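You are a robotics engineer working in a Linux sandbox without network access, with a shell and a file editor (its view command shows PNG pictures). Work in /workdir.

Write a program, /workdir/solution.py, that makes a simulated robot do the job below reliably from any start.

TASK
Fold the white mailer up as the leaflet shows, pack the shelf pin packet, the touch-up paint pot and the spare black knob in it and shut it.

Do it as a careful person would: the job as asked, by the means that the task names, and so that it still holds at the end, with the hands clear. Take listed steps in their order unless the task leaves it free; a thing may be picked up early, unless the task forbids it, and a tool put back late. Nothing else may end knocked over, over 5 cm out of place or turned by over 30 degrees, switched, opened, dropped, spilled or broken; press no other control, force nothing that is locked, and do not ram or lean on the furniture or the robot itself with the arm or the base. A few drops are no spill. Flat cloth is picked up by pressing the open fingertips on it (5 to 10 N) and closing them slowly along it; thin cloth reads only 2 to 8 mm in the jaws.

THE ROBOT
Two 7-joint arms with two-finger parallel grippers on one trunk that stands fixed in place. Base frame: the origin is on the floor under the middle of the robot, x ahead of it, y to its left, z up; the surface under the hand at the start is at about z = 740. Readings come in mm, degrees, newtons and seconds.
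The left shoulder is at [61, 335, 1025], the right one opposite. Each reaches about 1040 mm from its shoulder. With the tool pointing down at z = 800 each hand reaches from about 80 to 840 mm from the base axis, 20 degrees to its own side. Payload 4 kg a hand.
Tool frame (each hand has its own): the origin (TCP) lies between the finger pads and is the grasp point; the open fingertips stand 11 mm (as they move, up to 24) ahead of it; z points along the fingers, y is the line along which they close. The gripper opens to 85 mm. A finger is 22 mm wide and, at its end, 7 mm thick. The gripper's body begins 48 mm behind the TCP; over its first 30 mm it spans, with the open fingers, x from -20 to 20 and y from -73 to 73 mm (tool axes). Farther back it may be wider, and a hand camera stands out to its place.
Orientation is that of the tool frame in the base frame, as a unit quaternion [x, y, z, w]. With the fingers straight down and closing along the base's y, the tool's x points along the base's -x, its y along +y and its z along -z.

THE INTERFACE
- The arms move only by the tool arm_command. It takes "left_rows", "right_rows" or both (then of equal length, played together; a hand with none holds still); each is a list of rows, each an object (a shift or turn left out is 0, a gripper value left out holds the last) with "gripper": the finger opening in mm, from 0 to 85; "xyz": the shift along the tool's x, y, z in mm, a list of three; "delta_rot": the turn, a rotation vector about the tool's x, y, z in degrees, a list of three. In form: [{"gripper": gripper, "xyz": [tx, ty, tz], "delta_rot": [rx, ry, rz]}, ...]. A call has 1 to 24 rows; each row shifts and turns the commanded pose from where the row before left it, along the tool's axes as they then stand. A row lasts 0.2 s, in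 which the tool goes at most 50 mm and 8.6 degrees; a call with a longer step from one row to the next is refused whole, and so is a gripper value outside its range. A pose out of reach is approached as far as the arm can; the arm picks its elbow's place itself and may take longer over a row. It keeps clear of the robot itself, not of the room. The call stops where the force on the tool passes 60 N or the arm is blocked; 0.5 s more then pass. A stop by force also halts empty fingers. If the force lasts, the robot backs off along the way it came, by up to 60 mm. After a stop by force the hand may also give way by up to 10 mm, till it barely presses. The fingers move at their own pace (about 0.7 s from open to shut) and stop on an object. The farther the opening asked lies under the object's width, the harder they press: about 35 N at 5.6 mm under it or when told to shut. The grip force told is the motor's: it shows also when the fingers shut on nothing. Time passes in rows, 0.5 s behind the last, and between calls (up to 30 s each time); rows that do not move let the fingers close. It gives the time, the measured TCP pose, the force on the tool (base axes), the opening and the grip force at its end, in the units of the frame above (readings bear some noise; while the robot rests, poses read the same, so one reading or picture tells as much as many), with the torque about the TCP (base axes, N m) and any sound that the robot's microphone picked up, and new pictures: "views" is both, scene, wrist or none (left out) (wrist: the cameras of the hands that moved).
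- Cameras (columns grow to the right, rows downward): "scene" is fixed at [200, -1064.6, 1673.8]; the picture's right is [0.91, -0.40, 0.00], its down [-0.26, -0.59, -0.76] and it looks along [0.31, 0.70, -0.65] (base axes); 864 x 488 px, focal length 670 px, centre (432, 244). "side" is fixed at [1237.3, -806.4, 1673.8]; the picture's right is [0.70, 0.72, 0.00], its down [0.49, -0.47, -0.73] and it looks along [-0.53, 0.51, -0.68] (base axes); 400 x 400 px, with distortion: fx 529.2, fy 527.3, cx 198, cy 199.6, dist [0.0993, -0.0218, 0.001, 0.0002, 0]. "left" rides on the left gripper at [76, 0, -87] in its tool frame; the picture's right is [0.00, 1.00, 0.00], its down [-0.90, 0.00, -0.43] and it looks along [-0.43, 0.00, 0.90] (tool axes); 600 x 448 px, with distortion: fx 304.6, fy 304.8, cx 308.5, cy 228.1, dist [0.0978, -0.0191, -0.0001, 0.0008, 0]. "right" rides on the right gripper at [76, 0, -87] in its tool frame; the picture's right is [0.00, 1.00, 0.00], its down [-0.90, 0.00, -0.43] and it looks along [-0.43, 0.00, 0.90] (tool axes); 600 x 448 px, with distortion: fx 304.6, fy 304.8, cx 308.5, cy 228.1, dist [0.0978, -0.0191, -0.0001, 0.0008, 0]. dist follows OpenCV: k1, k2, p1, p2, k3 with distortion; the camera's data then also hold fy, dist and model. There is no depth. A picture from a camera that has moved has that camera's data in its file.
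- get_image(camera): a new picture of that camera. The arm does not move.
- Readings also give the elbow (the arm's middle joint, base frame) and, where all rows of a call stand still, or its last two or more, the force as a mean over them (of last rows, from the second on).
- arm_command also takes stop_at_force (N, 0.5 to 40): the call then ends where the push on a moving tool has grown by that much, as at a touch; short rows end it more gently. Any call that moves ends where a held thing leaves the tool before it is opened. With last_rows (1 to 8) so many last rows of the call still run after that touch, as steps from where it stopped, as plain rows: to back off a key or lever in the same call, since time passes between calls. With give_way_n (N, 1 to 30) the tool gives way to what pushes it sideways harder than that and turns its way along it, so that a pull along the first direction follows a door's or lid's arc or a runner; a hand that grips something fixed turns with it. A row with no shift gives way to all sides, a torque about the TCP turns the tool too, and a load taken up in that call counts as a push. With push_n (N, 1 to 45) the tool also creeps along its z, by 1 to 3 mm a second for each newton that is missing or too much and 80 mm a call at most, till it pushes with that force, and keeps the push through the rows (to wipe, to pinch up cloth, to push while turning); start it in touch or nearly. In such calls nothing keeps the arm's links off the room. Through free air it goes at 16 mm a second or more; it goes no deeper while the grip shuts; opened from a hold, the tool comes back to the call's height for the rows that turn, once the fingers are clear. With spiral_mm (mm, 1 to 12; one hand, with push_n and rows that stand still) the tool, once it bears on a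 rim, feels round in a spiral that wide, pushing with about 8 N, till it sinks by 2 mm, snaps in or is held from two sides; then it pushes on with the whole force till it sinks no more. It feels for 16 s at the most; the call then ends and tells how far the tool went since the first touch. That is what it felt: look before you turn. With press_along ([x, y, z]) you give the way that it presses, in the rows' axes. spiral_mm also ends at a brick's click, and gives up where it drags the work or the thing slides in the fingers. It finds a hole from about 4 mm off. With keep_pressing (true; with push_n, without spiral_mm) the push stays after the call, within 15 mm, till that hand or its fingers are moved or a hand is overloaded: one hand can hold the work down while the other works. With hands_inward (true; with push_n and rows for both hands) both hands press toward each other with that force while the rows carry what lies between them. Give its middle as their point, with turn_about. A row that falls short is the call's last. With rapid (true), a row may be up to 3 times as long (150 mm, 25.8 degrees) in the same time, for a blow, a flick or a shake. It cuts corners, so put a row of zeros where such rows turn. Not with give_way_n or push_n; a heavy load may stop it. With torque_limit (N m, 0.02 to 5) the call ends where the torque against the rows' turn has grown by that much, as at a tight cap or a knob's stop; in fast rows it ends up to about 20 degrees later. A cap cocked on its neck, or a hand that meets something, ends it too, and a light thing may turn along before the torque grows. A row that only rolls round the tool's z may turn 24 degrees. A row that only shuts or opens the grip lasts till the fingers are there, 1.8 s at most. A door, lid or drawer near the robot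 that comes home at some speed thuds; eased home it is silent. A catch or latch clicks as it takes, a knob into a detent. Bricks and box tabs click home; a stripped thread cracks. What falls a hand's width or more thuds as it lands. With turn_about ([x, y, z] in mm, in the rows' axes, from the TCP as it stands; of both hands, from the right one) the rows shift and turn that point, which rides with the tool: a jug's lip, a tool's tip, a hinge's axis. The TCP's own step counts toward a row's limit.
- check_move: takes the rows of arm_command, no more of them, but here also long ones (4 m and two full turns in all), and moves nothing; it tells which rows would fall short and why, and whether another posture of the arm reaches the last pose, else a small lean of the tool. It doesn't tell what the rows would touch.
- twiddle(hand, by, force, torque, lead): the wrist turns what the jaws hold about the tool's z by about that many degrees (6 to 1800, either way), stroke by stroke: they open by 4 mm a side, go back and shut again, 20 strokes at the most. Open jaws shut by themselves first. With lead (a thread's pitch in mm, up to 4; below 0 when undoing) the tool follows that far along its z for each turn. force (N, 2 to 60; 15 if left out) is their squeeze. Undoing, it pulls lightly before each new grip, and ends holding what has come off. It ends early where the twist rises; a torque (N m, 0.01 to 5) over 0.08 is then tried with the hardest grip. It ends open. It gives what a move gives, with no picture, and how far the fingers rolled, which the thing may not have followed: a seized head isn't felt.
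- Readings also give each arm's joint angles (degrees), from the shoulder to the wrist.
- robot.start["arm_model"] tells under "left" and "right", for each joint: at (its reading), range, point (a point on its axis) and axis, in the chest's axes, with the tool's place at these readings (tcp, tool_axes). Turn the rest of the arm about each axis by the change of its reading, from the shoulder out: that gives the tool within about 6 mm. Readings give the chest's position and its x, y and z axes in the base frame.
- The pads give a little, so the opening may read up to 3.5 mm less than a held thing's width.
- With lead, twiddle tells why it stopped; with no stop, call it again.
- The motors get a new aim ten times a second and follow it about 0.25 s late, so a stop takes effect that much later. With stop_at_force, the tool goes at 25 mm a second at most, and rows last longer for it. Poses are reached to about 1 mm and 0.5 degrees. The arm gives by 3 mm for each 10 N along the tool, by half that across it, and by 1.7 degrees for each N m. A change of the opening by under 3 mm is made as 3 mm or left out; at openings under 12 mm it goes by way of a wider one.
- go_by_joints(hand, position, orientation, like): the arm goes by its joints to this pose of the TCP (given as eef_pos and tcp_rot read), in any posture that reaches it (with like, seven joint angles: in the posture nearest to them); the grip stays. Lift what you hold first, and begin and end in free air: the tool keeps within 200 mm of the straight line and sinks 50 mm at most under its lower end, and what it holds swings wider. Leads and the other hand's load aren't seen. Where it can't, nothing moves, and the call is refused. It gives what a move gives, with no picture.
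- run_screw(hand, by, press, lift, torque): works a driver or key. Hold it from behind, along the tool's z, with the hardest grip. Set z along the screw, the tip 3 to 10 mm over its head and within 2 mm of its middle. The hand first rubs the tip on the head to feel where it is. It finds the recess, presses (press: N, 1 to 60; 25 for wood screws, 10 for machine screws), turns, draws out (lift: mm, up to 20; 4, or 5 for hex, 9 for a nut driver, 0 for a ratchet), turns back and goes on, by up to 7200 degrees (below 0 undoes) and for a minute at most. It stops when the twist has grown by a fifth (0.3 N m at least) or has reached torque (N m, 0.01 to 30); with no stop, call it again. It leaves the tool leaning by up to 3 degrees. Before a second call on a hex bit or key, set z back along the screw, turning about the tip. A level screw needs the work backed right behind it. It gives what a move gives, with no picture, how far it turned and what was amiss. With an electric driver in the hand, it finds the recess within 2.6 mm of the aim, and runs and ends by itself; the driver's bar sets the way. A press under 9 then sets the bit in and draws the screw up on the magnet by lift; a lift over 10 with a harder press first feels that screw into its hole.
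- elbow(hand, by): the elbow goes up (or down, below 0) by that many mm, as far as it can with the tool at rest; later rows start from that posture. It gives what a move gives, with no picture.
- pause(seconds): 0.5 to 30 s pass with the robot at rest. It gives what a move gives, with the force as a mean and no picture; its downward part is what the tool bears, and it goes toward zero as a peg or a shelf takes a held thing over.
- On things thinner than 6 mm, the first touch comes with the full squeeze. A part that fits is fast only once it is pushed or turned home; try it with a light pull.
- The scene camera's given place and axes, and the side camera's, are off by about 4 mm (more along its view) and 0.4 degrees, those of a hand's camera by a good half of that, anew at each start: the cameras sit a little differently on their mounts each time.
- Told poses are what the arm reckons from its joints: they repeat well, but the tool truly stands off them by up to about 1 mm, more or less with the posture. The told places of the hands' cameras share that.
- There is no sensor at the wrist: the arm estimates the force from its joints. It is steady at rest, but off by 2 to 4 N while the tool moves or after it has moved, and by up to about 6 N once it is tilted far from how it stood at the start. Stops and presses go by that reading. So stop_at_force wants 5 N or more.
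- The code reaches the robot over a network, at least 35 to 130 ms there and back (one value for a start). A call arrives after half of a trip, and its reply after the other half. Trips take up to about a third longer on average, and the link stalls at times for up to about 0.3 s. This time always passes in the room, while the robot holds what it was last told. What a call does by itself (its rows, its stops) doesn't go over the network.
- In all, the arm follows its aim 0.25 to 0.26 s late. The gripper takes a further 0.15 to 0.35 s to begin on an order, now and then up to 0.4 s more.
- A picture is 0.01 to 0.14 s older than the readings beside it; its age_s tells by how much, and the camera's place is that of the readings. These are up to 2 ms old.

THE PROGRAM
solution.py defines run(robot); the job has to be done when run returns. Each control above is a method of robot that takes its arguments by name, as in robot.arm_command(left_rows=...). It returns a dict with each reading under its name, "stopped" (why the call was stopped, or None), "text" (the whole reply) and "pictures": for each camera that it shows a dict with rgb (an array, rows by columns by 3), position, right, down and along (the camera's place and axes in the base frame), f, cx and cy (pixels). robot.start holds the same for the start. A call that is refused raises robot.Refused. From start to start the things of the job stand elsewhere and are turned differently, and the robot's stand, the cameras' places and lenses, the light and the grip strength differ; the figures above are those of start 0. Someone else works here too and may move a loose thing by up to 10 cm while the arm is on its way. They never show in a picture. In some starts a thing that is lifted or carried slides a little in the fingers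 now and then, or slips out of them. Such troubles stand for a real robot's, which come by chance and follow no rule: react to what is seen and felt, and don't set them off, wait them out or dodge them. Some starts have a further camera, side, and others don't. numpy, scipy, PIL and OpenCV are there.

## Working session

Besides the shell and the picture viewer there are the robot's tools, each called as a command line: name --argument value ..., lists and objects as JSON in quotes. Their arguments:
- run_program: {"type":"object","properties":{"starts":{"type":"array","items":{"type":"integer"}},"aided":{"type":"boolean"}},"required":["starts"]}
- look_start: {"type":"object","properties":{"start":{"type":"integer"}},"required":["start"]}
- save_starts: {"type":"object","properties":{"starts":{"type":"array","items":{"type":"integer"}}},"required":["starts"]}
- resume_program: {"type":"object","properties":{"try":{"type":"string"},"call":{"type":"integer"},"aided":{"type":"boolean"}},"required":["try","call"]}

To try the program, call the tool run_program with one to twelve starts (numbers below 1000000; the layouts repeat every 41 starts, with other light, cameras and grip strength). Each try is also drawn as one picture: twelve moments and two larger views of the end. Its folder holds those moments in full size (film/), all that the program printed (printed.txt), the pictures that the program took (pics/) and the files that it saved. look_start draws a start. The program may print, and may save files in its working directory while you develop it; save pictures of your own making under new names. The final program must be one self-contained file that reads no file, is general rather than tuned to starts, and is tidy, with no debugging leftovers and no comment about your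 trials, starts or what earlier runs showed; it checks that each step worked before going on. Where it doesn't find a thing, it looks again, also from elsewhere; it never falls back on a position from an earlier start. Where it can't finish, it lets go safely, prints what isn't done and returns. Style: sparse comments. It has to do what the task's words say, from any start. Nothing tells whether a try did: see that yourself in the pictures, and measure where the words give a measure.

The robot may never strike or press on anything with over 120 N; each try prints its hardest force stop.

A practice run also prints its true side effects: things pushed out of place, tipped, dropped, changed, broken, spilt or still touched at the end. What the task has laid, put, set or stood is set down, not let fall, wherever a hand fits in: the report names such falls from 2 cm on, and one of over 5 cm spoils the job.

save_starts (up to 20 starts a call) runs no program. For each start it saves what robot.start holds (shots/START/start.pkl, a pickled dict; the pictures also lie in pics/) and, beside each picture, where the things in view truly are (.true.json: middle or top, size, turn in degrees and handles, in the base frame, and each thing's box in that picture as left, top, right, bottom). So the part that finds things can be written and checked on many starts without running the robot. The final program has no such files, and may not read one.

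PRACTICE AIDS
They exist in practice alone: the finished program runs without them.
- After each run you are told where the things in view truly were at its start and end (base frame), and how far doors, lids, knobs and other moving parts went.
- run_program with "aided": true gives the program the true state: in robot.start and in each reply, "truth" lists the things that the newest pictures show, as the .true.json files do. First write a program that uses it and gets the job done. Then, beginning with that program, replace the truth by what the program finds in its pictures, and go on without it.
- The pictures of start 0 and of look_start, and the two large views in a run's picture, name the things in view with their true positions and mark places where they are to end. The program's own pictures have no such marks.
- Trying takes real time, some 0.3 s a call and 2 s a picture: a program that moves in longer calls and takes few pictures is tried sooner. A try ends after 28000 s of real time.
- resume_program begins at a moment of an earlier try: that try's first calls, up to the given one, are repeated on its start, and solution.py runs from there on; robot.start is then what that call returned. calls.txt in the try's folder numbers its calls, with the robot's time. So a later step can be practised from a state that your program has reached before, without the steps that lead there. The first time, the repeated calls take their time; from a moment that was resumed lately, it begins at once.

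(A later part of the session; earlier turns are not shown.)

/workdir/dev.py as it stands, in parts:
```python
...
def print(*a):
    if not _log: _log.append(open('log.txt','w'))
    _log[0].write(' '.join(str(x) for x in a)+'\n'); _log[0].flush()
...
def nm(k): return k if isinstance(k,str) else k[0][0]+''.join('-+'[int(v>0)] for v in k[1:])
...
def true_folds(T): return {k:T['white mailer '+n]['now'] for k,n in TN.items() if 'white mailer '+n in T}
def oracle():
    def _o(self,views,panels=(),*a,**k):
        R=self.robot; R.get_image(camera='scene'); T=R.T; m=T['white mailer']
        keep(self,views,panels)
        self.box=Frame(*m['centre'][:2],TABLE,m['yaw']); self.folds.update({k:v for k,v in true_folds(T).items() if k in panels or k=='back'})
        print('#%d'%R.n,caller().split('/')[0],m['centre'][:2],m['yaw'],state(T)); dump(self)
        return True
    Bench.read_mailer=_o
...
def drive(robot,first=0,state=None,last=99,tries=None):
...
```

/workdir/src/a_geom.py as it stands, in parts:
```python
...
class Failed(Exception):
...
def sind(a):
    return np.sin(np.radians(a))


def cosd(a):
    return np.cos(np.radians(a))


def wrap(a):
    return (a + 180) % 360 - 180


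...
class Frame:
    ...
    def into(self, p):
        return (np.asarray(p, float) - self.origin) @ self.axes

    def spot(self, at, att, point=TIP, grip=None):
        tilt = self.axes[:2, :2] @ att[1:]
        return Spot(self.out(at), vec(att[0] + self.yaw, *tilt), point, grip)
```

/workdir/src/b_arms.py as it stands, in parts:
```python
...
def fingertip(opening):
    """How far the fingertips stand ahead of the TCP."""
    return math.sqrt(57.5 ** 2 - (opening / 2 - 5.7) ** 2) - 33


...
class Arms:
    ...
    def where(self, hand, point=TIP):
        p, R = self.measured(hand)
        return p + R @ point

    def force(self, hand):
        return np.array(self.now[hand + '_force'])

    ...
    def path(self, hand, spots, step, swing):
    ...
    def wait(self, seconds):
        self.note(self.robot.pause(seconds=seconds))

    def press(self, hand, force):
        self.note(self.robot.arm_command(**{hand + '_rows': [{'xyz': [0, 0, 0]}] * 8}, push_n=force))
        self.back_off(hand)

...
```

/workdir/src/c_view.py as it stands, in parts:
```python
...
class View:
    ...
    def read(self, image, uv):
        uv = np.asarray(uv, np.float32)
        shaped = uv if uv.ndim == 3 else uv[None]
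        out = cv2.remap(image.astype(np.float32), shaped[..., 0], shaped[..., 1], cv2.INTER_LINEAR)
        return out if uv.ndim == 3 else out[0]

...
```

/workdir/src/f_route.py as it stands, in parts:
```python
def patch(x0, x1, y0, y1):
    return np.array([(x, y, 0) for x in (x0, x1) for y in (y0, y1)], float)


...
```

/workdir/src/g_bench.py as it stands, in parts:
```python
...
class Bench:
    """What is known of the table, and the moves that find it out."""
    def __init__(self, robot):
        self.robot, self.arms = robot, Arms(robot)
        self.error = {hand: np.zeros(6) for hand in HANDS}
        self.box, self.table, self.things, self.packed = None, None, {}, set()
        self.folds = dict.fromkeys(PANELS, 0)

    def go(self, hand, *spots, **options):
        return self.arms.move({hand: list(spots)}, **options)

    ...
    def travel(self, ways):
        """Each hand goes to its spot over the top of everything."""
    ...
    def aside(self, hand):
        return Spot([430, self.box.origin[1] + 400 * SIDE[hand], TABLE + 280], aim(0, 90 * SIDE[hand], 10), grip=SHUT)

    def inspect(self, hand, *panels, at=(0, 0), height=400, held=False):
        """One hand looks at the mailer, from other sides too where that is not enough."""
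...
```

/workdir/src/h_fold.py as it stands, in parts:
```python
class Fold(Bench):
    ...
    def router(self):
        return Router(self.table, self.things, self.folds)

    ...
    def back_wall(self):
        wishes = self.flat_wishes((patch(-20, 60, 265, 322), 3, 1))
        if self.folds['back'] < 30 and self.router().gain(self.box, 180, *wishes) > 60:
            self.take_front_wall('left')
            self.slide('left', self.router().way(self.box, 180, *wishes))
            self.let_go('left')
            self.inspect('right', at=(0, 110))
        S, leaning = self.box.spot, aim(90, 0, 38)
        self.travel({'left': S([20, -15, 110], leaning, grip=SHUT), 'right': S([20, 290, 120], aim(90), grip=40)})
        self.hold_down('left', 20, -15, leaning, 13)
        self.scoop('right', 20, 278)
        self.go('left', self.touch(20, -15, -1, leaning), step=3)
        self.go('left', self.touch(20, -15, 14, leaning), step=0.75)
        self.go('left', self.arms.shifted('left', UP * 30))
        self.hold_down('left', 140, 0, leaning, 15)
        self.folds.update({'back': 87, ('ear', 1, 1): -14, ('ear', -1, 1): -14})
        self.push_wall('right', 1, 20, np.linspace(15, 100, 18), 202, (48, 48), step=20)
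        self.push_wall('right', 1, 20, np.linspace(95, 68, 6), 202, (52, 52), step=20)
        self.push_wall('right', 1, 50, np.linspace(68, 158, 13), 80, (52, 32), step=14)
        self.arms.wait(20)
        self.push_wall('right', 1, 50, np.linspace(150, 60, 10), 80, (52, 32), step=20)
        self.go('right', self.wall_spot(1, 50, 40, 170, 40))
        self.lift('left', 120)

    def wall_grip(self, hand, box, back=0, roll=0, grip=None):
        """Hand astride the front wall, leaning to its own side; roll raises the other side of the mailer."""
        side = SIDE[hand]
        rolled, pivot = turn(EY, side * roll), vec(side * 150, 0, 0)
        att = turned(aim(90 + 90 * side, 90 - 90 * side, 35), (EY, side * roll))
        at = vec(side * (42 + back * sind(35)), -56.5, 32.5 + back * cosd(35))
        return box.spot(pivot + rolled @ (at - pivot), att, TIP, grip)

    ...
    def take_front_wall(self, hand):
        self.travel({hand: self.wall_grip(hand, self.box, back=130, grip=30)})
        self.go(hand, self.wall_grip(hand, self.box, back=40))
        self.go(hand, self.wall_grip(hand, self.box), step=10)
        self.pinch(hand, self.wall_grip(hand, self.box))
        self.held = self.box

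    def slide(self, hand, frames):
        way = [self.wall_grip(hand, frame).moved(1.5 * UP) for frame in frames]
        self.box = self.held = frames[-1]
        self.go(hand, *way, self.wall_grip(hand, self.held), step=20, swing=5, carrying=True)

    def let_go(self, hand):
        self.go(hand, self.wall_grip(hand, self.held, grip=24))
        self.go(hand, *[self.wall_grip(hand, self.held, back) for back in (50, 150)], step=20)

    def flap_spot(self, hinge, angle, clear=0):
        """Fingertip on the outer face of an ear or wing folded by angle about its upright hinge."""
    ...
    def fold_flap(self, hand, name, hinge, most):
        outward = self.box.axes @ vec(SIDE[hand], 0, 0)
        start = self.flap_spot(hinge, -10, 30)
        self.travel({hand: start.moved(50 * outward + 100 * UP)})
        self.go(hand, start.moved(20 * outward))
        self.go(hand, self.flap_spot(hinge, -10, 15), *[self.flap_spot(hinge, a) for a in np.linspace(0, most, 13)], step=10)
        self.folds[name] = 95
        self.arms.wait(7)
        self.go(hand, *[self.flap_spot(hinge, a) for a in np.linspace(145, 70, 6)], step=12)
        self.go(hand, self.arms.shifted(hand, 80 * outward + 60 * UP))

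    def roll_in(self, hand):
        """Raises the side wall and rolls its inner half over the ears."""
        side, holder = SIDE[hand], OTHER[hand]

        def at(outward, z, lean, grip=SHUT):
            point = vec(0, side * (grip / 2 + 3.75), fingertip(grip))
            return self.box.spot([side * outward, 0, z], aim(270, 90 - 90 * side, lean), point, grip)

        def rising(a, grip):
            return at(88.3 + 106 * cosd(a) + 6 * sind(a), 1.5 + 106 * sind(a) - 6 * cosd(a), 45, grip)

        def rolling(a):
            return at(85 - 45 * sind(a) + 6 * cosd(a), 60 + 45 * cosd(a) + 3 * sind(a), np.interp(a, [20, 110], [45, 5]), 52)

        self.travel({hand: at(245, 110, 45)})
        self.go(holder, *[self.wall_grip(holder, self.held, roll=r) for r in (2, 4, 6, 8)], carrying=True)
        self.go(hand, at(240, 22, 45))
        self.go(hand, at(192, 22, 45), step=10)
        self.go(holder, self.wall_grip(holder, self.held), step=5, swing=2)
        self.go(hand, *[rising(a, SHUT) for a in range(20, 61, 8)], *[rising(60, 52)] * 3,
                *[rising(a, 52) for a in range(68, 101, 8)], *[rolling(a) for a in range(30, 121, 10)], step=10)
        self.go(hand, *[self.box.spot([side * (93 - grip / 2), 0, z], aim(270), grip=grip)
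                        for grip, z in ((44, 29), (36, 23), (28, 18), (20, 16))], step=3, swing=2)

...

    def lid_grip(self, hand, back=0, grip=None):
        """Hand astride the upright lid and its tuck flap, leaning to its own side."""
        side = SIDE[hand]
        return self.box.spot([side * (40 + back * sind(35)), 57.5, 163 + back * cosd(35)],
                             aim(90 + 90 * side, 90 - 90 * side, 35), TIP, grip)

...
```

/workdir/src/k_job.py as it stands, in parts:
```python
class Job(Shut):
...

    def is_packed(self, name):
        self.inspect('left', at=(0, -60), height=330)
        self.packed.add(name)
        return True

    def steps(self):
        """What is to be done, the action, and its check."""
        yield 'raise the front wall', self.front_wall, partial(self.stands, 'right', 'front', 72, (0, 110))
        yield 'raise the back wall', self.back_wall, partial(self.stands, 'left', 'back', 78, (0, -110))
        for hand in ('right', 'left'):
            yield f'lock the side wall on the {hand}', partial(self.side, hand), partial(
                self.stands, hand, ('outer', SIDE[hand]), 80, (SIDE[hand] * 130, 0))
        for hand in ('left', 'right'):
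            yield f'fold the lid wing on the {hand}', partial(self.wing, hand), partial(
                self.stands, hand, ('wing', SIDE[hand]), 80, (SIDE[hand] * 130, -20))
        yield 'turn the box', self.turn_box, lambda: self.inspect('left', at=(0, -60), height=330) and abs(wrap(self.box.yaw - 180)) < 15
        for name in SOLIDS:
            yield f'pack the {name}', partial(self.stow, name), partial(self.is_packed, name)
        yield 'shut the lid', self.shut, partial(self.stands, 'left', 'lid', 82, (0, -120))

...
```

```bash
cd /workdir && python - <<'E'
import re
p='src/h_fold.py'; s=open(p).read()
a=s.index("    def roll_in(self, hand):"); b=s.index("    def lid_grip(")
new='''    def straighten_lid(self, hand):
        """A back wall that leans back would lift its ear into the way of the side wall."""
        side = SIDE[hand]

        def at(outward, y, z):
            return self.box.spot([side * outward, y, z], aim(90 - 90 * side, 90 - 90 * side, 42), grip=SHUT)

        self.travel({hand: at(160, 128, 240)})
        self.go(hand, at(66, 128, 148))
        self.go(hand, at(66, 52, 148), step=8)
        self.arms.wait(2)
        self.go(hand, at(66, 95, 148), step=5)
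        self.go(hand, at(170, 110, 240))

    def roll_in(self, hand):
        """Raises the side wall and rolls its inner half over the ears."""
        side, holder = SIDE[hand], OTHER[hand]

        def at(outward, z, lean, grip=SHUT):
            point = vec(0, side * (grip / 2 + 3.75), fingertip(grip))
            return self.box.spot([side * outward, 0, z], aim(270, 90 - 90 * side, lean), point, grip)

        def rising(a, grip):
            return at(88.3 + 106 * cosd(a) + 6 * sind(a), 1.5 + 106 * sind(a) - 6 * cosd(a), 45, grip)

        def rolling(a):
            return at(85 - 45 * sind(a) + 6 * cosd(a), 60 + 45 * cosd(a) + 3 * sind(a), np.interp(a, [20, 110], [45, 5]), 52)

        if self.folds['inner', side] < 30:
            self.travel({hand: at(245, 110, 45)})
            self.go(holder, *[self.wall_grip(holder, self.held, roll=r) for r in (2, 4, 6, 8)], carrying=True)
            self.go(hand, at(240, 22, 45))
            self.go(hand, at(192, 22, 45), step=10)
            self.go(holder, self.wall_grip(holder, self.held), step=5, swing=2)
            self.go(hand, *[rising(a, SHUT) for a in range(20, 61, 8)], *[rising(60, 52)] * 3,
                    *[rising(a, 52) for a in range(68, 101, 8)], rolling(30), step=10)
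        else:
            self.travel({hand: at(160, 130, 45, 52)})
            self.go(hand, at(150, 70, 45, 52), at(110, 88, 45, 52), at(65, 96, 42, 52), step=10)
        self.folds.update({(part, side): 90 for part in SIDE_WALL})
        self.go(hand, *[rolling(a) for a in range(40, 121, 10)], step=10)
        self.go(hand, *[self.box.spot([side * (93 - grip / 2), 0, z], aim(270), grip=grip)
                        for grip, z in ((44, 29), (36, 23), (28, 18), (20, 16))], step=3, swing=2)

    def lock_wall(self, hand):
        """Squeezes the doubled wall and presses on its top till both tabs have clicked."""
        side = SIDE[hand]

        def at(y, z, grip=None):
            return self.box.spot([side * 85, y, z], aim(270), grip=grip)

        self.arms.clicks = self.tabs[side]
        self.go(hand, at(0, 16), step=10)
        self.go(hand, at(0, 16, 0))
        self.go(hand, at(0, 16, 24))
        self.go(hand, at(0, 80), step=20)
        for y in (0, 25, -25):
            self.go(hand, at(y, 85, SHUT), at(y, 80), at(y, 80), at(y, 80))
            free = self.arms.force(hand)[2]
            self.go(hand, at(y, 57), step=3)
            sprung = self.arms.force(hand)[2] < free + 5 and self.arms.clicks < 2
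            if not sprung:
                self.arms.press(hand, 24)
            self.tabs[side] = self.arms.clicks
            if sprung or self.tabs[side] >= 2:
                break
        if sprung:
            self.folds.update({('outer', side): 52, ('top', side): 35, ('inner', side): 67})

    def side(self, hand):
        """Ears and wall of one side, while the other hand holds the front wall."""
        side, holder, near = SIDE[hand], OTHER[hand], self.table.near
        zones = [(patch(side * 200, side * 265, -30, 30), 3, 0), (patch(side * 85, side * 165, -130, 130), 2, 0),
                 (patch(side * 100, side * 320, -190, 60), 0.15, 0), (patch(side * -40, side * -85, -95, -50), 2, 0)]
        self.travel({hand: self.aside(hand)})
        self.take_front_wall(holder)
        self.slide(holder, self.router().way(self.box, 90, (near + 90, near + 110, 545), (-330, -180, -20), zones))
        ears = [('ear', side, end) for end in (-1, 1)] if self.folds['inner', side] < 30 else []
        for tries in range(4):
            self.inspect(hand, *ears, at=(side * 150, 0), held=True)
            if np.linalg.norm(self.box.origin - self.held.origin) > 15 or abs(wrap(self.box.yaw - self.held.yaw)) > 8:
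                raise Failed('the mailer slipped')
            flat = [ear for ear in ears if self.folds[ear] < 50]
            if not flat:
                break
            if tries == 3:
                raise Failed('an ear would not stay in')
            for ear in flat:
                self.fold_flap(hand, ear, vec(side * 85, ear[2] * 58, 18), 165 if ear[2] > 0 else 160)
        if not self.tabs[-side]:
            self.straighten_lid(hand)
        self.roll_in(hand)
        self.folds.update(dict.fromkeys(ears + ['front', 'back'], 90))
        self.lock_wall(hand)
        self.let_go(holder)

'''
s=s[:a]+new+s[b:]
s=s.replace("np.linspace(68, 158, 13), 80","np.linspace(68, 160, 13), 80")
s=s.replace("""        start = self.flap_spot(hinge, -10, 30)
""","""        start = self.flap_spot(hinge, -25, 25)
""").replace("self.go(hand, self.flap_spot(hinge, -10, 15), *[self.flap_spot(hinge, a) for a in np.linspace(0, most, 13)], step=10)",
"self.go(hand, self.flap_spot(hinge, -25, 12), *[self.flap_spot(hinge, a) for a in np.linspace(-10, most, 14)], step=10)")
open(p,'w').write(s)
p='src/g_bench.py'; s=open(p).read()
s=s.replace("        self.folds = dict.fromkeys(PANELS, 0)\n","        self.folds, self.tabs = dict.fromkeys(PANELS, 0), {1: 0, -1: 0}\n")
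open(p,'w').write(s)
p='src/k_job.py'; s=open(p).read()
s=s.replace("""partial(self.side, hand), partial(
                self.stands, hand, ('outer', SIDE[hand]), 80, (SIDE[hand] * 130, 0))""","partial(self.side, hand), partial(self.is_locked, hand)")
s=s.replace("    def is_packed(self","""    def is_locked(self, hand):
        self.inspect(hand, at=(SIDE[hand] * 130, 0))
        return self.tabs[SIDE[hand]] >= 2

    def is_packed(self""")
open(p,'w').write(s)
E
cat > solution.py <<'E'
import sys; sys.path.insert(0,'/workdir'); import dev
def run(robot):
    dev.oracle(); dev.drive(robot,tries=1)
E
```

```text
(no output)
```

run_program --starts '[0]' --aided true

```text
start 0: the program ran to its end; ended at 821 s after 349 calls; force stops 0; side effects: none; picture: runs/063_start0/film.png
truly, at the start (base frame, mm): white mailer middle [521.0, -255.0, 741.0], turned -112.0 degrees; shelf pin packet middle [543.0, 25.0, 750.0], turned 117.0 degrees; white mailer inside top [525.0, -257.0, 743.0], turned -112.0 degrees; touch-up paint pot middle [624.0, 34.0, 755.0], turned -65.0 degrees; spare black knob middle [468.0, -2.0, 752.0], turned -15.0 degrees; white mailer right front ear middle [401.0, -325.0, 741.0], turned to -0.0 degrees (shut 90.0, open 0.0); white mailer right outer wall middle [476.0, -364.0, 741.0], turned to -0.0 degrees (shut 90.0, open 0.0); white mailer right wall top middle [464.0, -395.0, 741.0], turned to 0.0 degrees (shut 90.0, open 0.0); white mailer right inner wall middle [451.0, -425.0, 741.0], turned to 0.0 degrees (shut 90.0, open 0.0); white mailer front wall middle [442.0, -223.0, 741.0], turned to 0.0 degrees (shut 90.0, open 0.0); white mailer right back ear middle [557.0, -389.0, 741.0], turned to 0.0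 degrees (shut 90.0, open 0.0); white mailer left front ear middle [484.0, -121.0, 741.0], turned to -0.0 degrees (shut 90.0, open 0.0); white mailer back wall middle [601.0, -288.0, 741.0], turned to -0.0 degrees (shut 90.0, open 0.0); white mailer left inner wall middle [590.0, -86.0, 741.0], turned to 0.0 degrees (shut 90.0, open 0.0); white mailer left wall top middle [578.0, -116.0, 741.0], turned to 0.0 degrees (shut 90.0, open 0.0); white mailer right lid wing middle [642.0, -412.0, 741.0], turned to 0.0 degrees (shut 90.0, open 0.0)
truly, at the end (base frame, mm): white mailer middle [505.0, -64.0, 741.0], turned 180.0 degrees; shelf pin packet middle [505.0, -89.0, 753.0], turned 179.0 degrees; white mailer inside top [505.0, -68.0, 743.0], turned 180.0 degrees; touch-up paint pot middle [532.0, -42.0, 758.0], turned -66.0 degrees; spare black knob middle [477.0, -42.0, 755.0], turned -13.0 degrees; white mailer tuck flap middle [505.0, -6.0, 859.0], turned to 52.7 degrees (shut 90.0, open 0.0); white mailer right lid wing middle [429.0, -61.0, 817.0], turned to 94.8 degrees (shut 90.0, open 0.0); white mailer right wall top middle [419.0, -63.0, 801.0], turned to 81.1 degrees (shut 90.0, open 0.0); white mailer lid middle [505.0, -75.0, 834.0], turned to 51.8 degrees (shut 90.0, open 0.0); white mailer right front ear middle [420.0, -32.0, 769.0], turned to 89.5 degrees (shut 90.0, open 0.0); white mailer right inner wall middle [423.0, -63.0, 773.0], turned to 98.2 degrees (shut 90.0, open 0.0); white mailer right outer wall middle [416.0, -63.0, 771.0], turned to 89.6 degrees (shut 90.0, open 0.0); white mailer front wall middle [505.0, -7.0, 771.0], turned to 90.7 degrees (shut 90.0, open 0.0); white mailer right back ear middle [419.0, -94.0, 769.0], turned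 to 89.5 degrees (shut 90.0, open 0.0); white mailer left lid wing middle [580.0, -61.0, 817.0], turned to 93.2 degrees (shut 90.0, open 0.0); white mailer left wall top middle [590.0, -64.0, 801.0], turned to 90.2 degrees (shut 90.0, open 0.0)
truly, parts that move: white mailer right front ear turns from 90 (shut) to 0 (open) degrees: -0 at the start, -8.5 to 158.6 on the way, 89.5 at the end; white mailer right outer wall turns from 90 (shut) to 0 (open) degrees: -0 at the start, -0.2 to 90.6 on the way, 89.6 at the end; white mailer right wall top turns from 90 (shut) to 0 (open) degrees: 0 at the start, -0.3 to 99.2 on the way, 81.1 at the end; white mailer right inner wall turns from 90 (shut) to 0 (open) degrees: 0 at the start, 0 to 109.3 on the way, 98.2 at the end; white mailer front wall turns from 90 (shut) to 0 (open) degrees: 0 at the start, 0 to 139 on the way, 90.7 at the end; white mailer right back ear turns from 90 (shut) to 0 (open) degrees: 0 at the start, -55.9 to 162.7 on the way, 89.5 at the end; white mailer left front ear turns from 90 (shut) to 0 (open) degrees: -0 at the start, -8.5 to 159 on the way, 89.5 at the end; white mailer back wall turns from 90 (shut) to 0 (open) degrees: -0 at the start, -0 to 155.3 on the way, 91.2 at the end
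```

```bash
cd /workdir && ./L
```

```text
#15 survey near 380 521,-255,-113 q0.98 | err [-0.1  0.2 -0.5] 
    {'shelf pin packet': array([544.,  25.]), 'paint pot': array([624.,  34.]), 'black knob': array([469.,  -1.])}
#26 lay_out [519.0, -202.0] -156.0 
   lag #31 drag/back_off left [ 2.4 -2.2 -8. ] 2 [  30   63  -11   56   -1   40 -122]
#36 lay_out [557.0, -179.0] 179.0 
   lag #47 front_wall right [ 1.  -1.8 14.2] 36 [-34  60 -46 102   8  31 -92]
#59 stands [559.0, -184.0] 179.0 fw=82
#87 stands [563.0, -169.0] -179.0 bw=94 fw=78 Rbe=-30
#98 side [516.0, -243.0] 90.0 bw=86 fw=90 Rbe=-30
#116 side [516.0, -243.0] 90.0 bw=83 fw=90 Lbe=93 Lfe=94 Rbe=-30
   lag #134 side/lock_wall right [1.3 2.2 3.9] 2 [-27  49 -43 102  43  46 -37]
   note #137 side/lock_wall ['heard: click, click']
#147 is_locked [515.0, -243.0] 90.0 bw=90 fw=90 Lbe=90 Lfe=90 Liw=89 Low=90 Lwt=90 Rbe=-30
#157 side [460.0, -326.0] 90.0 bw=90 fw=90 Lbe=90 Lfe=90 Liw=89 Low=90 Lwt=90 Rbe=-30
#175 side [460.0, -325.0] 90.0 bw=90 fw=90 Lbe=90 Lfe=90 Liw=89 Low=90 Lwt=90 Rbe=96 Rfe=94
   note #190 side/lock_wall ['heard: click, click']
   lag #192 press/back_off left [  0.   -0.1 -15.6] 2 [ 48  70 -35  30  33  85 -65]
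#199 is_locked [460.0, -325.0] 90.0 bw=90 fw=90 Lbe=90 Lfe=90 Liw=89 Low=90 Lwt=90 Rbe=90 Rfe=90 Riw=98 Row=90 Rwt=81
#218 stands [459.0, -325.0] 90.0 bw=90 fw=90 Lbe=90 Lfe=90 Liw=89 Low=90 Lwt=90 Rbe=90 Rfe=90 Riw=98 Rlidwing=95 Row=90 Rwt=81
#237 stands [457.0, -326.0] 90.0 bw=90 fw=90 Lbe=90 Lfe=90 Liw=89 Llidwing=93 Low=90 Lwt=90 Rbe=90 Rfe=90 Riw=98 Rlidwing=95 Row=90 Rwt=81
#252 inspect [506.0, -182.0] -180.0 bw=90 fw=90 Lbe=90 Lfe=90 Liw=89 Llidwing=93 Low=90 Lwt=90 Rbe=90 Rfe=90 Riw=98 Rlidwing=95 Row=90 Rwt=81
#273 is_packed [505.0, -182.0] -180.0 bw=90 fw=90 Lbe=90 Lfe=90 Liw=89 Llidwing=93 Low=90 Lwt=90 Rbe=90 Rfe=90 Riw=98 Rlidwing=95 Row=90 Rwt=81
#294 is_packed [505.0, -182.0] -180.0 bw=90 fw=90 Lbe=90 Lfe=90 Liw=89 Llidwing=93 Low=90 Lwt=90 Rbe=90 Rfe=90 Riw=98 Rlidwing=95 Row=90 Rwt=81
   lag #308 stow/set_down left [ 0.3 -4.7  0.4] 2 [  36   57  -19   70   11   46 -142]
   lag #309 stow/set_down left [ 0.3 -4.8  0.4] 2 [  36   57  -19   70   11   46 -142]
   lag #311 stow left [ 0.6 -5.5  0.5] 1 [  23   42  -24   76    8   57 -134]
#316 is_packed [505.0, -182.0] -180.0 bw=90 fw=90 Lbe=90 Lfe=90 Liw=89 Llidwing=93 Low=90 Lwt=90 Rbe=90 Rfe=90 Riw=98 Rlidwing=95 Row=90 Rwt=81
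   lag #317 backstop/travel left [ 1.8 -4.1 -0.7] 1 [-26  15 -44  95   0  71 -17]
   lag #320 crease_tuck/travel left [ 0.8 -5.2 -1. ] 2 [ 38  53 -31  30  25 100 -53]
   lag #321 shut/crease_tuck left [ 0.7 -5.1 -0.2] 2 [ 34  54 -33  45  26  86 -57]
   lag #322 crease_tuck/pinch left [ 0.7 -4.7 -0.5] 1 [ 34  54 -33  45  26  86 -57]
   lag #327 shut/crease_tuck left [ 0.9 -4.4  0.3] 3 [-16  47 -65  92   7  38 -34]
   lag #328 shut/tuck_in left [ 0.2 -4.7  1.2] 1 [ 32  52 -39  45  26  85 -57]
   lag #330 shut/tuck_in left [ 0.7 -4.3  1.9] 3 [ 15  47 -39  78  27  60 -56]
#349 stands [505.0, -64.0] 180.0 bw=90 fw=91 Lbe=90 Lfe=90 Liw=89 Llidwing=93 Low=90 Lwt=90 lid=52 Rbe=90 Rfe=90 Riw=98 Rlidwing=95 Row=90 Rwt=81 tuck=53
CHECK FAILED 10 shut the lid
```

View /workdir/runs/063_start0/film.png

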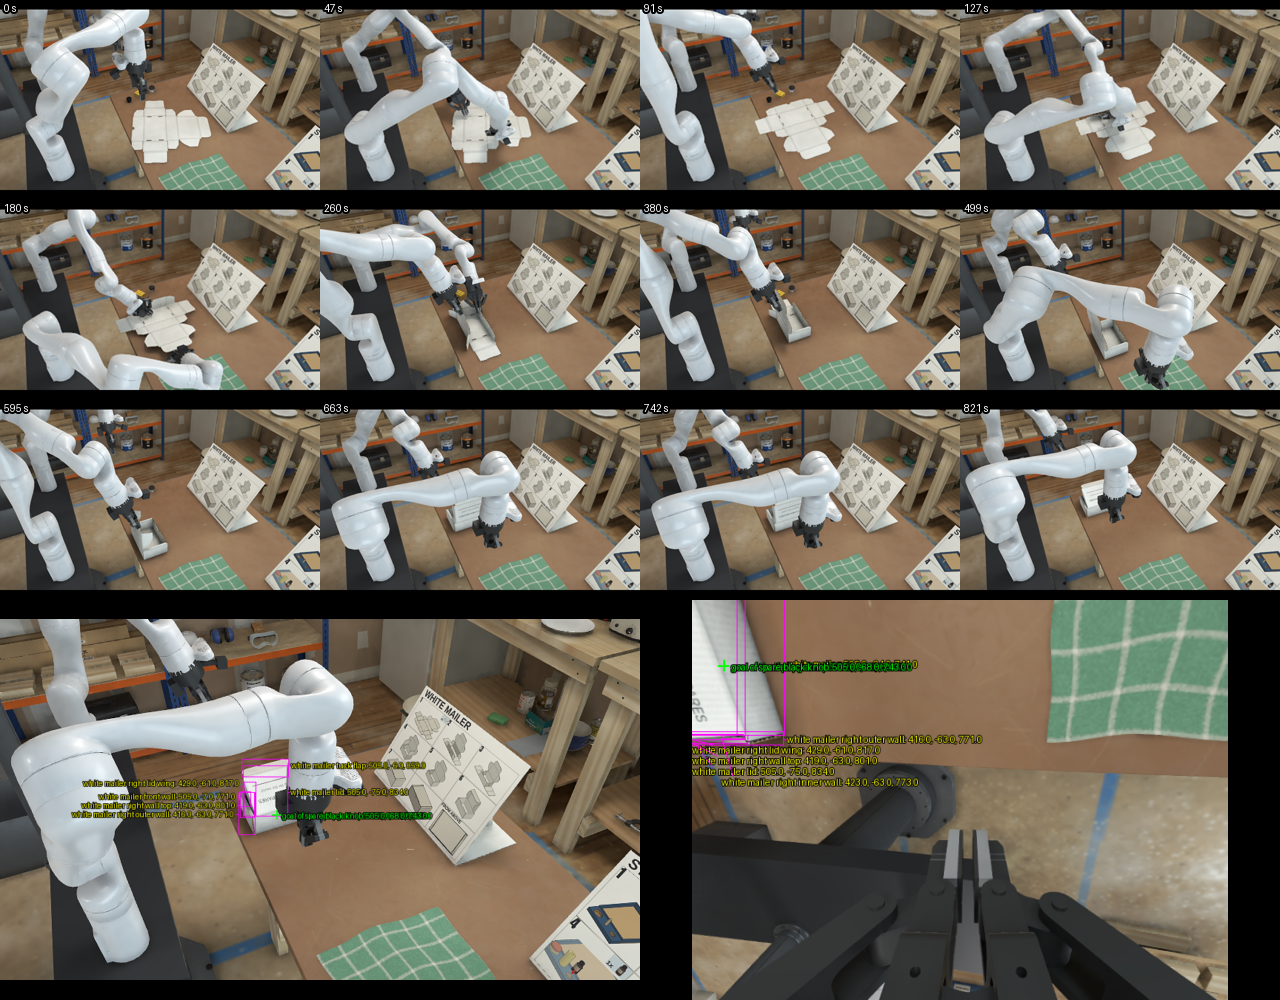

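```bash
cd /workdir && sed -n '316,349p' runs/063_start0/calls.txt | cut -c1-150; ls runs/063_start0; grep -n "def tuck_in" -A32 tmp/old_fold.py
```

```text
316 741.8 s get_image
317 746.2 s arm_command
318 748.0 s arm_command
319 752.6 s arm_command
320 755.5 s arm_command
321 757.9 s arm_command
322 759.5 s arm_command
323 763.5 s arm_command
324 771.1 s pause
325 773.0 s arm_command
326 774.3 s arm_command
327 776.3 s arm_command
328 778.8 s arm_command
329 784.2 s arm_command
330 786.1 s arm_command
331 790.6 s arm_command
332 792.9 s arm_command
333 794.3 s arm_command
334 795.1 s arm_command
335 796.8 s arm_command
336 798.6 s arm_command
337 799.4 s arm_command
338 802.3 s arm_command
339 805.9 s pause
340 807.0 s arm_command
341 808.0 s arm_command
342 809.1 s arm_command
343 811.7 s arm_command
344 816.1 s arm_command
345 817.7 s arm_command
346 819.6 s arm_command
347 820.7 s pause
348 820.9 s get_image
349 821.0 s get_image
calls.txt
film
film.png
log.txt
pics
printed.txt
read_026.pkl
read_036.pkl
read_059.pkl
read_087.pkl
read_098.pkl
read_116.pkl
read_147.pkl
read_157.pkl
read_175.pkl
read_199.pkl
read_218.pkl
read_237.pkl
read_252.pkl
read_273.pkl
read_294.pkl
read_316.pkl
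read_349.pkl
solution.py
state_015.pkl
state_026.pkl
state_036.pkl
state_059.pkl
state_087.pkl
state_098.pkl
state_116.pkl
state_147.pkl
state_157.pkl
state_175.pkl
state_199.pkl
state_218.pkl
state_237.pkl
state_252.pkl
state_273.pkl
state_294.pkl
state_316.pkl
state_349.pkl
240:    def tuck_in(self):
241-        S, opening, hand = self.box.spot, 58, 'left'
242-        att = aim(180, 270, 6)
243-        point = vec(0, -opening / 2, fingertip(opening))
244-
245-        def at(lid, tuck, along, clear=0):
246-            heel = max(0, 7.5 * cosd(lid + tuck - 6))
247-            y, z = self.on_tuck(lid, tuck, along, 1.5 + heel + clear)
248-            return S([0, y + np.interp(tuck, [50, 110], [0, 8]), z], att, point, opening)
249-
250-        self.go(hand, at(0, 44, 100), at(0, 20, 75), at(0, 44, 46, 20))
251-        for way in ((0, 44, 46), (15, 48, 46), (30, 52, 46), (42, 56, 46), (52, 60, 46)), ((52, 75, 42), (53, 95, 39),), ((55, 103, 38), (57, 110, 37)), ((62, 109, 34),), ((69, 107, 28),), ((75, 103, 22),):
252-            self.go(hand, *[at(*w) for w in way], step=6)
253-            self.note(way[-1])
254-        self.go(hand, S([0, -50, 63], att, point), S([0, -57, 63], att, point), step=3)
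255-        self.note('in')
256-        self.lift(hand, 40)
257-        self.note('free')
258-        self.go(hand, S([0, -40, 110], aim(180), grip=SHUT))
259-        self.go(hand, S([0, -40, 57], aim(180)), step=5)
260-        self.arms.wait(3)
261-        self.note('pressed')
262-        self.lift(hand, 100)
```

```bash
cd /workdir && cat >> dev.py <<'E'
def stepwise(fn_name,keys=('lid','tuck'),cams=('scene','side')):
    g0=Bench.go
    def _g(self,hand,*spots,**o):
        if fn_name not in [f.name for f in traceback.extract_stack()]: return g0(self,hand,*spots,**o)
        ln=[f for f in traceback.extract_stack() if f.name==fn_name][-1].lineno
        for s in spots:
            r=g0(self,hand,s,**o); R=self.robot
            for c in cams:
                try: R.get_image(camera=c)
                except R.Refused: pass
            f=true_folds(R.T); m=R.T['white mailer']; B=self.box
            print('  S#%d'%R.n,ln,'pt',B.into(self.arms.where(hand,s.point)),'F',(self.arms.force(hand)@B.axes).round(),'box',B.into(m['centre']),'%.0f'%wrap(m['yaw']-B.yaw),m.get('tilt') or '',*[f'{nm(k)}={f[k]:.0f}' for k in keys])
        return r
    Bench.go=_g
E
cat > solution.py <<'E'
import sys; sys.path.insert(0,'/workdir'); import dev
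def run(robot):
    dev.oracle(); dev.stepwise('tuck_in',('lid','tuck','front',('wing',1),('wing',-1))); dev.drive(robot,first=10,state='063_start0/state_316',tries=1)
E
```

```text
(no output)
```

resume_program --try "063_start0" --call 316 --aided true

```text
start 0: the program ran to its end; ended at 781 s after 14 calls; force stops 0; side effects: none; picture: runs/064_start0/film.png
truly, at the start (base frame, mm): white mailer middle [521.0, -255.0, 741.0], turned -112.0 degrees; shelf pin packet middle [543.0, 25.0, 750.0], turned 117.0 degrees; white mailer inside top [525.0, -257.0, 743.0], turned -112.0 degrees; touch-up paint pot middle [624.0, 34.0, 755.0], turned -65.0 degrees; spare black knob middle [468.0, -2.0, 752.0], turned -15.0 degrees; white mailer right front ear middle [401.0, -325.0, 741.0], turned to -0.0 degrees (shut 90.0, open 0.0); white mailer right outer wall middle [476.0, -364.0, 741.0], turned to -0.0 degrees (shut 90.0, open 0.0); white mailer right wall top middle [464.0, -395.0, 741.0], turned to 0.0 degrees (shut 90.0, open 0.0); white mailer right inner wall middle [451.0, -425.0, 741.0], turned to 0.0 degrees (shut 90.0, open 0.0); white mailer front wall middle [442.0, -223.0, 741.0], turned to 0.0 degrees (shut 90.0, open 0.0); white mailer right back ear middle [557.0, -389.0, 741.0], turned to 0.0 degrees (shut 90.0, open 0.0); white mailer left front ear middle [484.0, -121.0, 741.0], turned to -0.0 degrees (shut 90.0, open 0.0); white mailer back wall middle [601.0, -288.0, 741.0], turned to -0.0 degrees (shut 90.0, open 0.0); white mailer left inner wall middle [590.0, -86.0, 741.0], turned to 0.0 degrees (shut 90.0, open 0.0); white mailer left wall top middle [578.0, -116.0, 741.0], turned to 0.0 degrees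 (shut 90.0, open 0.0); white mailer right lid wing middle [642.0, -412.0, 741.0], turned to 0.0 degrees (shut 90.0, open 0.0)
truly, at the end (base frame, mm): white mailer middle [504.0, -63.0, 741.0], turned 180.0 degrees; shelf pin packet middle [505.0, -90.0, 753.0], turned 180.0 degrees; white mailer inside top [504.0, -67.0, 743.0], turned 180.0 degrees; touch-up paint pot middle [530.0, -44.0, 758.0], turned -64.0 degrees; spare black knob middle [479.0, -44.0, 755.0], turned -15.0 degrees; white mailer back wall middle [504.0, -119.0, 771.0], turned to 90.0 degrees (shut 90.0, open 0.0); white mailer lid middle [504.0, -120.0, 855.0], turned to -0.6 degrees (shut 90.0, open 0.0); white mailer tuck flap middle [504.0, -102.0, 929.0], turned to 44.7 degrees (shut 90.0, open 0.0); white mailer right back ear middle [419.0, -94.0, 770.0], turned to 89.5 degrees (shut 90.0, open 0.0); white mailer left back ear middle [589.0, -94.0, 770.0], turned to 89.5 degrees (shut 90.0, open 0.0); white mailer left inner wall middle [585.0, -63.0, 771.0], turned to 89.0 degrees (shut 90.0, open 0.0); white mailer left lid wing middle [580.0, -98.0, 856.0], turned to 93.3 degrees (shut 90.0, open 0.0); white mailer right wall top middle [419.0, -63.0, 801.0], turned to 80.9 degrees (shut 90.0, open 0.0); white mailer left wall top middle [589.0, -63.0, 801.0], turned to 90.3 degrees (shut 90.0, open 0.0); white mailer right outer wall middle [415.0, -63.0, 771.0], turned to 89.6 degrees (shut 90.0, open 0.0); white mailer left outer wall middle [593.0, -63.0, 771.0], turned to 89.5 degrees (shut 90.0, open 0.0)
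truly, parts that move: white mailer right front ear turns from 90 (shut) to 0 (open) degrees: -0 at the start, -8.5 to 158.6 on the way, 89.5 at the end; white mailer right outer wall turns from 90 (shut) to 0 (open) degrees: -0 at the start, -0.2 to 90.6 on the way, 89.6 at the end; white mailer right wall top turns from 90 (shut) to 0 (open) degrees: 0 at the start, -0.3 to 99.2 on the way, 80.9 at the end; white mailer right inner wall turns from 90 (shut) to 0 (open) degrees: 0 at the start, 0 to 109.3 on the way, 98.3 at the end; white mailer front wall turns from 90 (shut) to 0 (open) degrees: 0 at the start, 0 to 139 on the way, 90 at the end; white mailer right back ear turns from 90 (shut) to 0 (open) degrees: 0 at the start, -55.9 to 162.7 on the way, 89.5 at the end; white mailer left front ear turns from 90 (shut) to 0 (open) degrees: -0 at the start, -8.5 to 159 on the way, 89.5 at the end; white mailer back wall turns from 90 (shut) to 0 (open) degrees: -0 at the start, -0 to 155.3 on the way, 90 at the end
```

```bash
cd /workdir && ./L | grep -v lag
```

```text
100), at(0, 20, 75), at(0, 44, 46, 20))
    ~~~~~~~^^^^^^^^^^^^^^^^^^^^^^^^^^^^^^^^^^^^^^^^^^^^^^^^^^^^^^^^^^
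  File "/workdir/dev.py", line 114, in _g
    print('  S#%d'%R.n,ln,'pt',B.into(self.arms.where(hand,s.point)),'F',(self.arms.force(hand)@B.axes).round(),'box',B.into(m['centre']),'%.0f'%wrap(m['yaw']-B.yaw),m.get('tilt') or '',*[f'{nm(k)}={f[k]:.0f}' for k in keys])
                                                                                                                                                                                                       ~^^^
KeyError: 'front'
```

```bash
cd /workdir && sed -i "s/f'{nm(k)}={f\[k\]:.0f}' for k in keys\]/f'{nm(k)}={f[k]:.0f}' for k in keys if k in f]/" dev.py && grep -n "for k in keys" dev.py | cut -c1-60; cat solution.py
```

```text
114:            print('  S#%d'%R.n,ln,'pt',B.into(self.arms.
import sys; sys.path.insert(0,'/workdir'); import dev
def run(robot):
    dev.oracle(); dev.stepwise('tuck_in',('lid','tuck','front',('wing',1),('wing',-1))); dev.drive(robot,first=10,state='063_start0/state_316',tries=1)
```

resume_program --try "063_start0" --call 316 --aided true

```text
start 0: the program ran to its end; ended at 836 s after 91 calls; force stops 0; side effects: none; picture: runs/065_start0/film.png
truly, at the start (base frame, mm): white mailer middle [521.0, -255.0, 741.0], turned -112.0 degrees; shelf pin packet middle [543.0, 25.0, 750.0], turned 117.0 degrees; white mailer inside top [525.0, -257.0, 743.0], turned -112.0 degrees; touch-up paint pot middle [624.0, 34.0, 755.0], turned -65.0 degrees; spare black knob middle [468.0, -2.0, 752.0], turned -15.0 degrees; white mailer right front ear middle [401.0, -325.0, 741.0], turned to -0.0 degrees (shut 90.0, open 0.0); white mailer right outer wall middle [476.0, -364.0, 741.0], turned to -0.0 degrees (shut 90.0, open 0.0); white mailer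 right wall top middle [464.0, -395.0, 741.0], turned to 0.0 degrees (shut 90.0, open 0.0); white mailer right inner wall middle [451.0, -425.0, 741.0], turned to 0.0 degrees (shut 90.0, open 0.0); white mailer front wall middle [442.0, -223.0, 741.0], turned to 0.0 degrees (shut 90.0, open 0.0); white mailer right back ear middle [557.0, -389.0, 741.0], turned to 0.0 degrees (shut 90.0, open 0.0); white mailer left front ear middle [484.0, -121.0, 741.0], turned to -0.0 degrees (shut 90.0, open 0.0); white mailer back wall middle [601.0, -288.0, 741.0], turned to -0.0 degrees (shut 90.0, open 0.0); white mailer left inner wall middle [590.0, -86.0, 741.0], turned to 0.0 degrees (shut 90.0, open 0.0); white mailer left wall top middle [578.0, -116.0, 741.0], turned to 0.0 degrees (shut 90.0, open 0.0); white mailer right lid wing middle [642.0, -412.0, 741.0], turned to 0.0 degrees (shut 90.0, open 0.0)
truly, at the end (base frame, mm): white mailer middle [505.0, -54.0, 741.0], turned -180.0 degrees; white mailer tuck flap middle [505.0, -10.0, 884.0], turned to 40.3 degrees (shut 90.0, open 0.0); white mailer right lid wing middle [430.0, -57.0, 827.0], turned to 94.8 degrees (shut 90.0, open 0.0); white mailer lid middle [505.0, -73.0, 841.0], turned to 43.6 degrees (shut 90.0, open 0.0); white mailer right wall top middle [420.0, -54.0, 801.0], turned to 80.9 degrees (shut 90.0, open 0.0); white mailer right inner wall middle [424.0, -54.0, 773.0], turned to 98.3 degrees (shut 90.0, open 0.0); white mailer right outer wall middle [417.0, -54.0, 771.0], turned to 89.6 degrees (shut 90.0, open 0.0); white mailer front wall middle [505.0, 3.0, 771.0], turned to 90.7 degrees (shut 90.0, open 0.0); white mailer left lid wing middle [581.0, -57.0, 827.0], turned to 93.2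 degrees (shut 90.0, open 0.0); white mailer left wall top middle [590.0, -53.0, 801.0], turned to 90.3 degrees (shut 90.0, open 0.0); white mailer back wall middle [505.0, -110.0, 771.0], turned to 89.2 degrees (shut 90.0, open 0.0); white mailer left outer wall middle [594.0, -53.0, 771.0], turned to 89.5 degrees (shut 90.0, open 0.0); green cloth middle [576.0, -699.0, 741.0], its own corners [[415.0, -889.0, 741.0], [720.0, -887.0, 741.0], [727.0, -522.0, 741.0], [421.0, -524.0, 741.0]], 100% lying open
truly, parts that move: white mailer right front ear turns from 90 (shut) to 0 (open) degrees: -0 at the start, -0 to -0 on the way, -0 at the end; white mailer right outer wall turns from 90 (shut) to 0 (open) degrees: -0 at the start, -0 to 89.6 on the way, 89.6 at the end; white mailer right wall top turns from 90 (shut) to 0 (open) degrees: 0 at the start, 0 to 80.9 on the way, 80.9 at the end; white mailer right inner wall turns from 90 (shut) to 0 (open) degrees: 0 at the start, 0 to 98.4 on the way, 98.3 at the end; white mailer front wall turns from 90 (shut) to 0 (open) degrees: 0 at the start, 0 to 91.3 on the way, 90.7 at the end; white mailer right back ear turns from 90 (shut) to 0 (open) degrees: 0 at the start, 0 to 0 on the way, 0 at the end; white mailer left front ear turns from 90 (shut) to 0 (open) degrees: -0 at the start, -0 to 89.5 on the way, 89.5 at the end; white mailer back wall turns from 90 (shut) to 0 (open) degrees: -0 at the start, -0 to 91.3 on the way, 89.2 at the end
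```

```bash
cd /workdir && ./L | grep -v lag
```

```text
  S#330 43 pt [ -0.3  -7.7 248. ] F [ 1.  0. -1.] box [1. 0. 1.] 0  lid=-0 tuck=45 w+=95 w-=93
  S#333 43 pt [  0.1  39.  243.7] F [ 0.  2. -1.] box [1. 0. 1.] 0  lid=-0 tuck=45 w+=95 w-=93
  S#336 43 pt [  0.2  44.  223.4] F [1. 1. 0.] box [1. 0. 1.] 0  lid=-0 tuck=45 w+=95 w-=93
  S#339 45 pt [  0.2  29.5 208.8] F [-1.  1.  0.] box [1. 0. 1.] 0  lid=-0 tuck=45 w+=95 w-=93
  S#342 45 pt [  0.3  -9.7 192.2] F [1. 1. 0.] box [1. 0. 1.] 0  lid=9 tuck=54 w+=95 w-=93
  S#345 45 pt [  0.3 -42.4 167.1] F [-0.  2.  5.] box [1. 0. 1.] 0  lid=9 tuck=66 w+=95 w-=93
  S#348 45 pt [  0.5 -61.7 138.7] F [ 1. -0.  4.] box [1. 0. 1.] 0  lid=29 tuck=65 w+=95 w-=93
  S#351 45 pt [  0.  -72.8 113.6] F [ 2. -2.  4.] box [-0.  2.  1.] 0  lid=43 tuck=55 front=90 w+=95 w-=93
  S#354 46 pt [ -0.2 -62.9 106. ] F [ 1. -3.  4.] box [-0.  2.  1.] 0  lid=39 tuck=76 front=90 w+=95 w-=93
  S#357 46 pt [ -0.5 -50.2 101.1] F [ 4. -8. 12.] box [-0.  2.  4.] 0 3 lid=39 tuck=88 front=90 w+=95 w-=93
  S#360 46 pt [ -2.4 -45.9  97.8] F [  3. -12.  16.] box [-1.  2. 12.] -1 11 lid=49 tuck=87 front=90 w+=95 w-=93
  S#363 46 pt [ -2.8 -41.9  93. ] F [  1. -10.  15.] box [-2. -4. 25.] -1 25 lid=63 tuck=86 front=90 w+=95 w-=93
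  S#366 46 pt [ -3.  -43.6  86.7] F [ 2. -9. 14.] box [-2. -4. 30.] -1 30 lid=72 tuck=83 front=91 w+=95 w-=93
  S#369 46 pt [ -3.3 -47.   80.8] F [  4. -12.  17.] box [-2. -4. 32.] -1 32 lid=78 tuck=80 front=91 w+=95 w-=93
  S#372 46 pt [ -3.2 -50.2  76.7] F [  3. -14.  19.] box [-3. -4. 30.] -1 31 lid=80 tuck=78 front=91 w+=95 w-=93
  S#375 48 pt [ -3.8 -56.4  71.9] F [  3. -14.  16.] box [-3. -4. 28.] -1 28 lid=82 tuck=73 front=91 w+=95 w-=93
  S#378 48 pt [ -2.5 -63.1  67.9] F [ -0. -11.  11.] box [-2. -4. 27.] -1 27 lid=84 tuck=69 front=91 w+=95 w-=93
  S#381 49 pt [ -1.2 -33.6 103.2] F [ 1. -6.  4.] box [-1. -7. 23.] 0 23 lid=72 tuck=75 front=91 w+=95 w-=93
  S#385 49 pt [ -0.7 -31.1 140.6] F [ 1. -3.  3.] box [-1. -3.  6.] 0 5 lid=42 tuck=66 front=91 w+=95 w-=93
  S#389 50 pt [ -1.1 -40.7 112.5] F [-1. -5.  6.] box [-1. -2.  9.] 0 8 lid=48 tuck=77 front=91 w+=95 w-=93
  S#392 51 pt [ -7.2 -55.1  69.3] F [  3. -30.  24.] box [-7.  2. 20.] 0 20 lid=89 tuck=51 front=91 w+=95 w-=93
  S#396 53 pt [ -5.  -48.9 103.4] F [  0. -19.  15.] box [-5.  0. 27.] -1 27 lid=87 tuck=59 front=91 w+=95 w-=93
  S#400 53 pt [  0.3 -40.2 195.9] F [-1. -1. -2.] box [ 0. -8.  4.] 0 2 lid=30 tuck=43 front=91 w+=95 w-=93
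#407 stands [505.0, -54.0] -180.0 bw=89 fw=91 Lfe=90 Liw=89 Llidwing=93 Low=90 Lwt=90 lid=44 Riw=98 Rlidwing=95 Row=90 Rwt=81 tuck=40
CHECK FAILED 10 shut the lid
```

```bash
cd /workdir && ls runs/065_start0/pics | head -60 | tr '\n' ' '; echo; cat runs/036*/log.txt | cut -c1-200 | tail -22
```

```text
365_scene.json 365_scene.png 378_scene.json 378_scene.png 379_side.json 379_side.png 381_scene.json 381_scene.png 382_side.json 382_side.png 384_scene.json 384_scene.png 385_side.json 385_side.png 387_scene.json 387_scene.png 388_side.json 388_side.png 390_scene.json 390_scene.png 391_side.json 391_side.png 393_scene.json 393_scene.png 394_side.json 394_side.png 396_scene.json 396_scene.png 397_side.json 397_side.png 399_scene.json 399_scene.png 400_side.json 400_side.png 402_scene.json 402_scene.png 403_side.json 403_side.png 405_scene.json 405_scene.png 406_side.json 406_side.png 408_scene.json 408_scene.png 409_side.json 409_side.png 411_scene.json 411_scene.png 412_side.json 412_side.png 414_scene.json 414_scene.png 415_side.json 415_side.png 417_scene.json 417_scene.png 418_side.json 418_side.png 420_scene.json 420_scene.png 
    (52, 60, 46) l [  0.3 -41.9 111.8] F[-0.4 -0.1  3. ] w58 j[ 12  51 -52  80  38  63 -67] r [-1.  61.  25.7] F[ 0.2  0.7 -1.9] w76 j[-28  55 -36 111 -30  27 -58]
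#5  box [478.0, -71.0, 741.0] 180.0  Llidwing=96 lid=45 Rlidwing=95 tuck=74
    (53, 95, 39) l [ -0.1 -18.   93.7] F[ 0.2 -2.7  2.4] w58 j[ 16  53 -50  78  39  62 -69] r [-1.4 62.2 25.9] F[-0.8  3.6 -1.1] w76 j[-28  55 -36 111 -30  27 -58]
#8  box [478.0, -84.0, 741.0] 180.0  Llidwing=96 lid=50 Rlidwing=95 tuck=97
    (57, 110, 37) l [ 0.4 -8.7 84.3] F[-1.1 -3.8  3.2] w58 j[ 17  54 -49  77  40  62 -69] r [-1.2 61.9 26. ] F[-0.5  3.2 -0.9] w76 j[-28  55 -36 111 -30  27 -58]
#11  box [478.0, -84.0, 741.0] 180.0  Llidwing=96 lid=52 Rlidwing=95 tuck=114
    (62, 109, 34) l [ 0.4 -8.7 79.8] F[-0.2 -2.5  4.7] w59 j[ 17  55 -49  78  40  61 -69] r [-1.2 61.9 26. ] F[-0.7  3.1 -1.1] w76 j[-28  55 -36 111 -30  27 -58]
#14  box [478.0, -84.0, 741.0] 180.0  Llidwing=96 lid=54 Rlidwing=95 tuck=116
    (69, 107, 28) l [  0.5 -11.1  75.8] F[ 1.5 -2.7  8.9] w59 j[ 16  55 -49  79  40  59 -69] r [-1.2 61.9 26. ] F[-0.8  3.1 -1.1] w76 j[-28  55 -36 111 -30  27 -58]
#17  box [478.0, -84.0, 741.0] 180.0  Llidwing=96 lid=60 Rlidwing=95 tuck=114
    (75, 103, 22) l [  0.4 -13.   70.9] F[ 0.7 -2.5  8.1] w59 j[ 15  55 -50  80  41  59 -70] r [-1.1 61.9 25.9] F[-0.8  3.  -1.4] w76 j[-28  55 -36 111 -30  27 -58]
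#20  box [478.0, -84.0, 741.0] 180.0  Llidwing=96 lid=66 Rlidwing=95 tuck=113
    in l [  0.7 -23.5  65.5] F[0.5 1.7 5.5] w59 j[ 14  55 -50  82  41  57 -70] r [-0.9 61.  25.5] F[-1.   0.1 -1.6] w76 j[-28  55 -36 111 -30  27 -58]
#23  box [478.0, -78.0, 741.0] 180.0  Llidwing=96 lid=74 Rlidwing=95 tuck=105
   note #24 ['stopped in row 3 (left hand): the held thing left the tool; the commanded pose is now the measured one']
    free l [ -0.4 -28.2 117. ] F[ 0.7 -0.8 -0.5] w58 j[ 14  51 -51  78  38  64 -67] r [-1.  61.1 25.5] F[-1.  -0.  -1.3] w76 j[-28  55 -36 111 -30  27 -58]
#28  box [477.0, -77.0, 741.0] 180.0  Llidwing=96 lid=72 Rlidwing=95 tuck=102
    pressed l [ -0.2 -39.5  58.6] F[0.3 0.2 2. ] w5 j[ 18  55 -46  78  42  64 -70] r [-1.  61.1 25.5] F[-1.   0.1 -1.3] w76 j[-28  55 -36 111 -30  27 -58]
#33  box [477.0, -77.0, 741.0] 180.0  Llidwing=96 lid=91 Rlidwing=95 tuck=88
#38  box [477.0, -77.0, 741.0] 180.0  Llidwing=96 lid=91 Rlidwing=95 tuck=88
#41  box [477.0, -77.0, 741.0] 180.0  Llidwing=96 lid=91 Rlidwing=95 tuck=88
```

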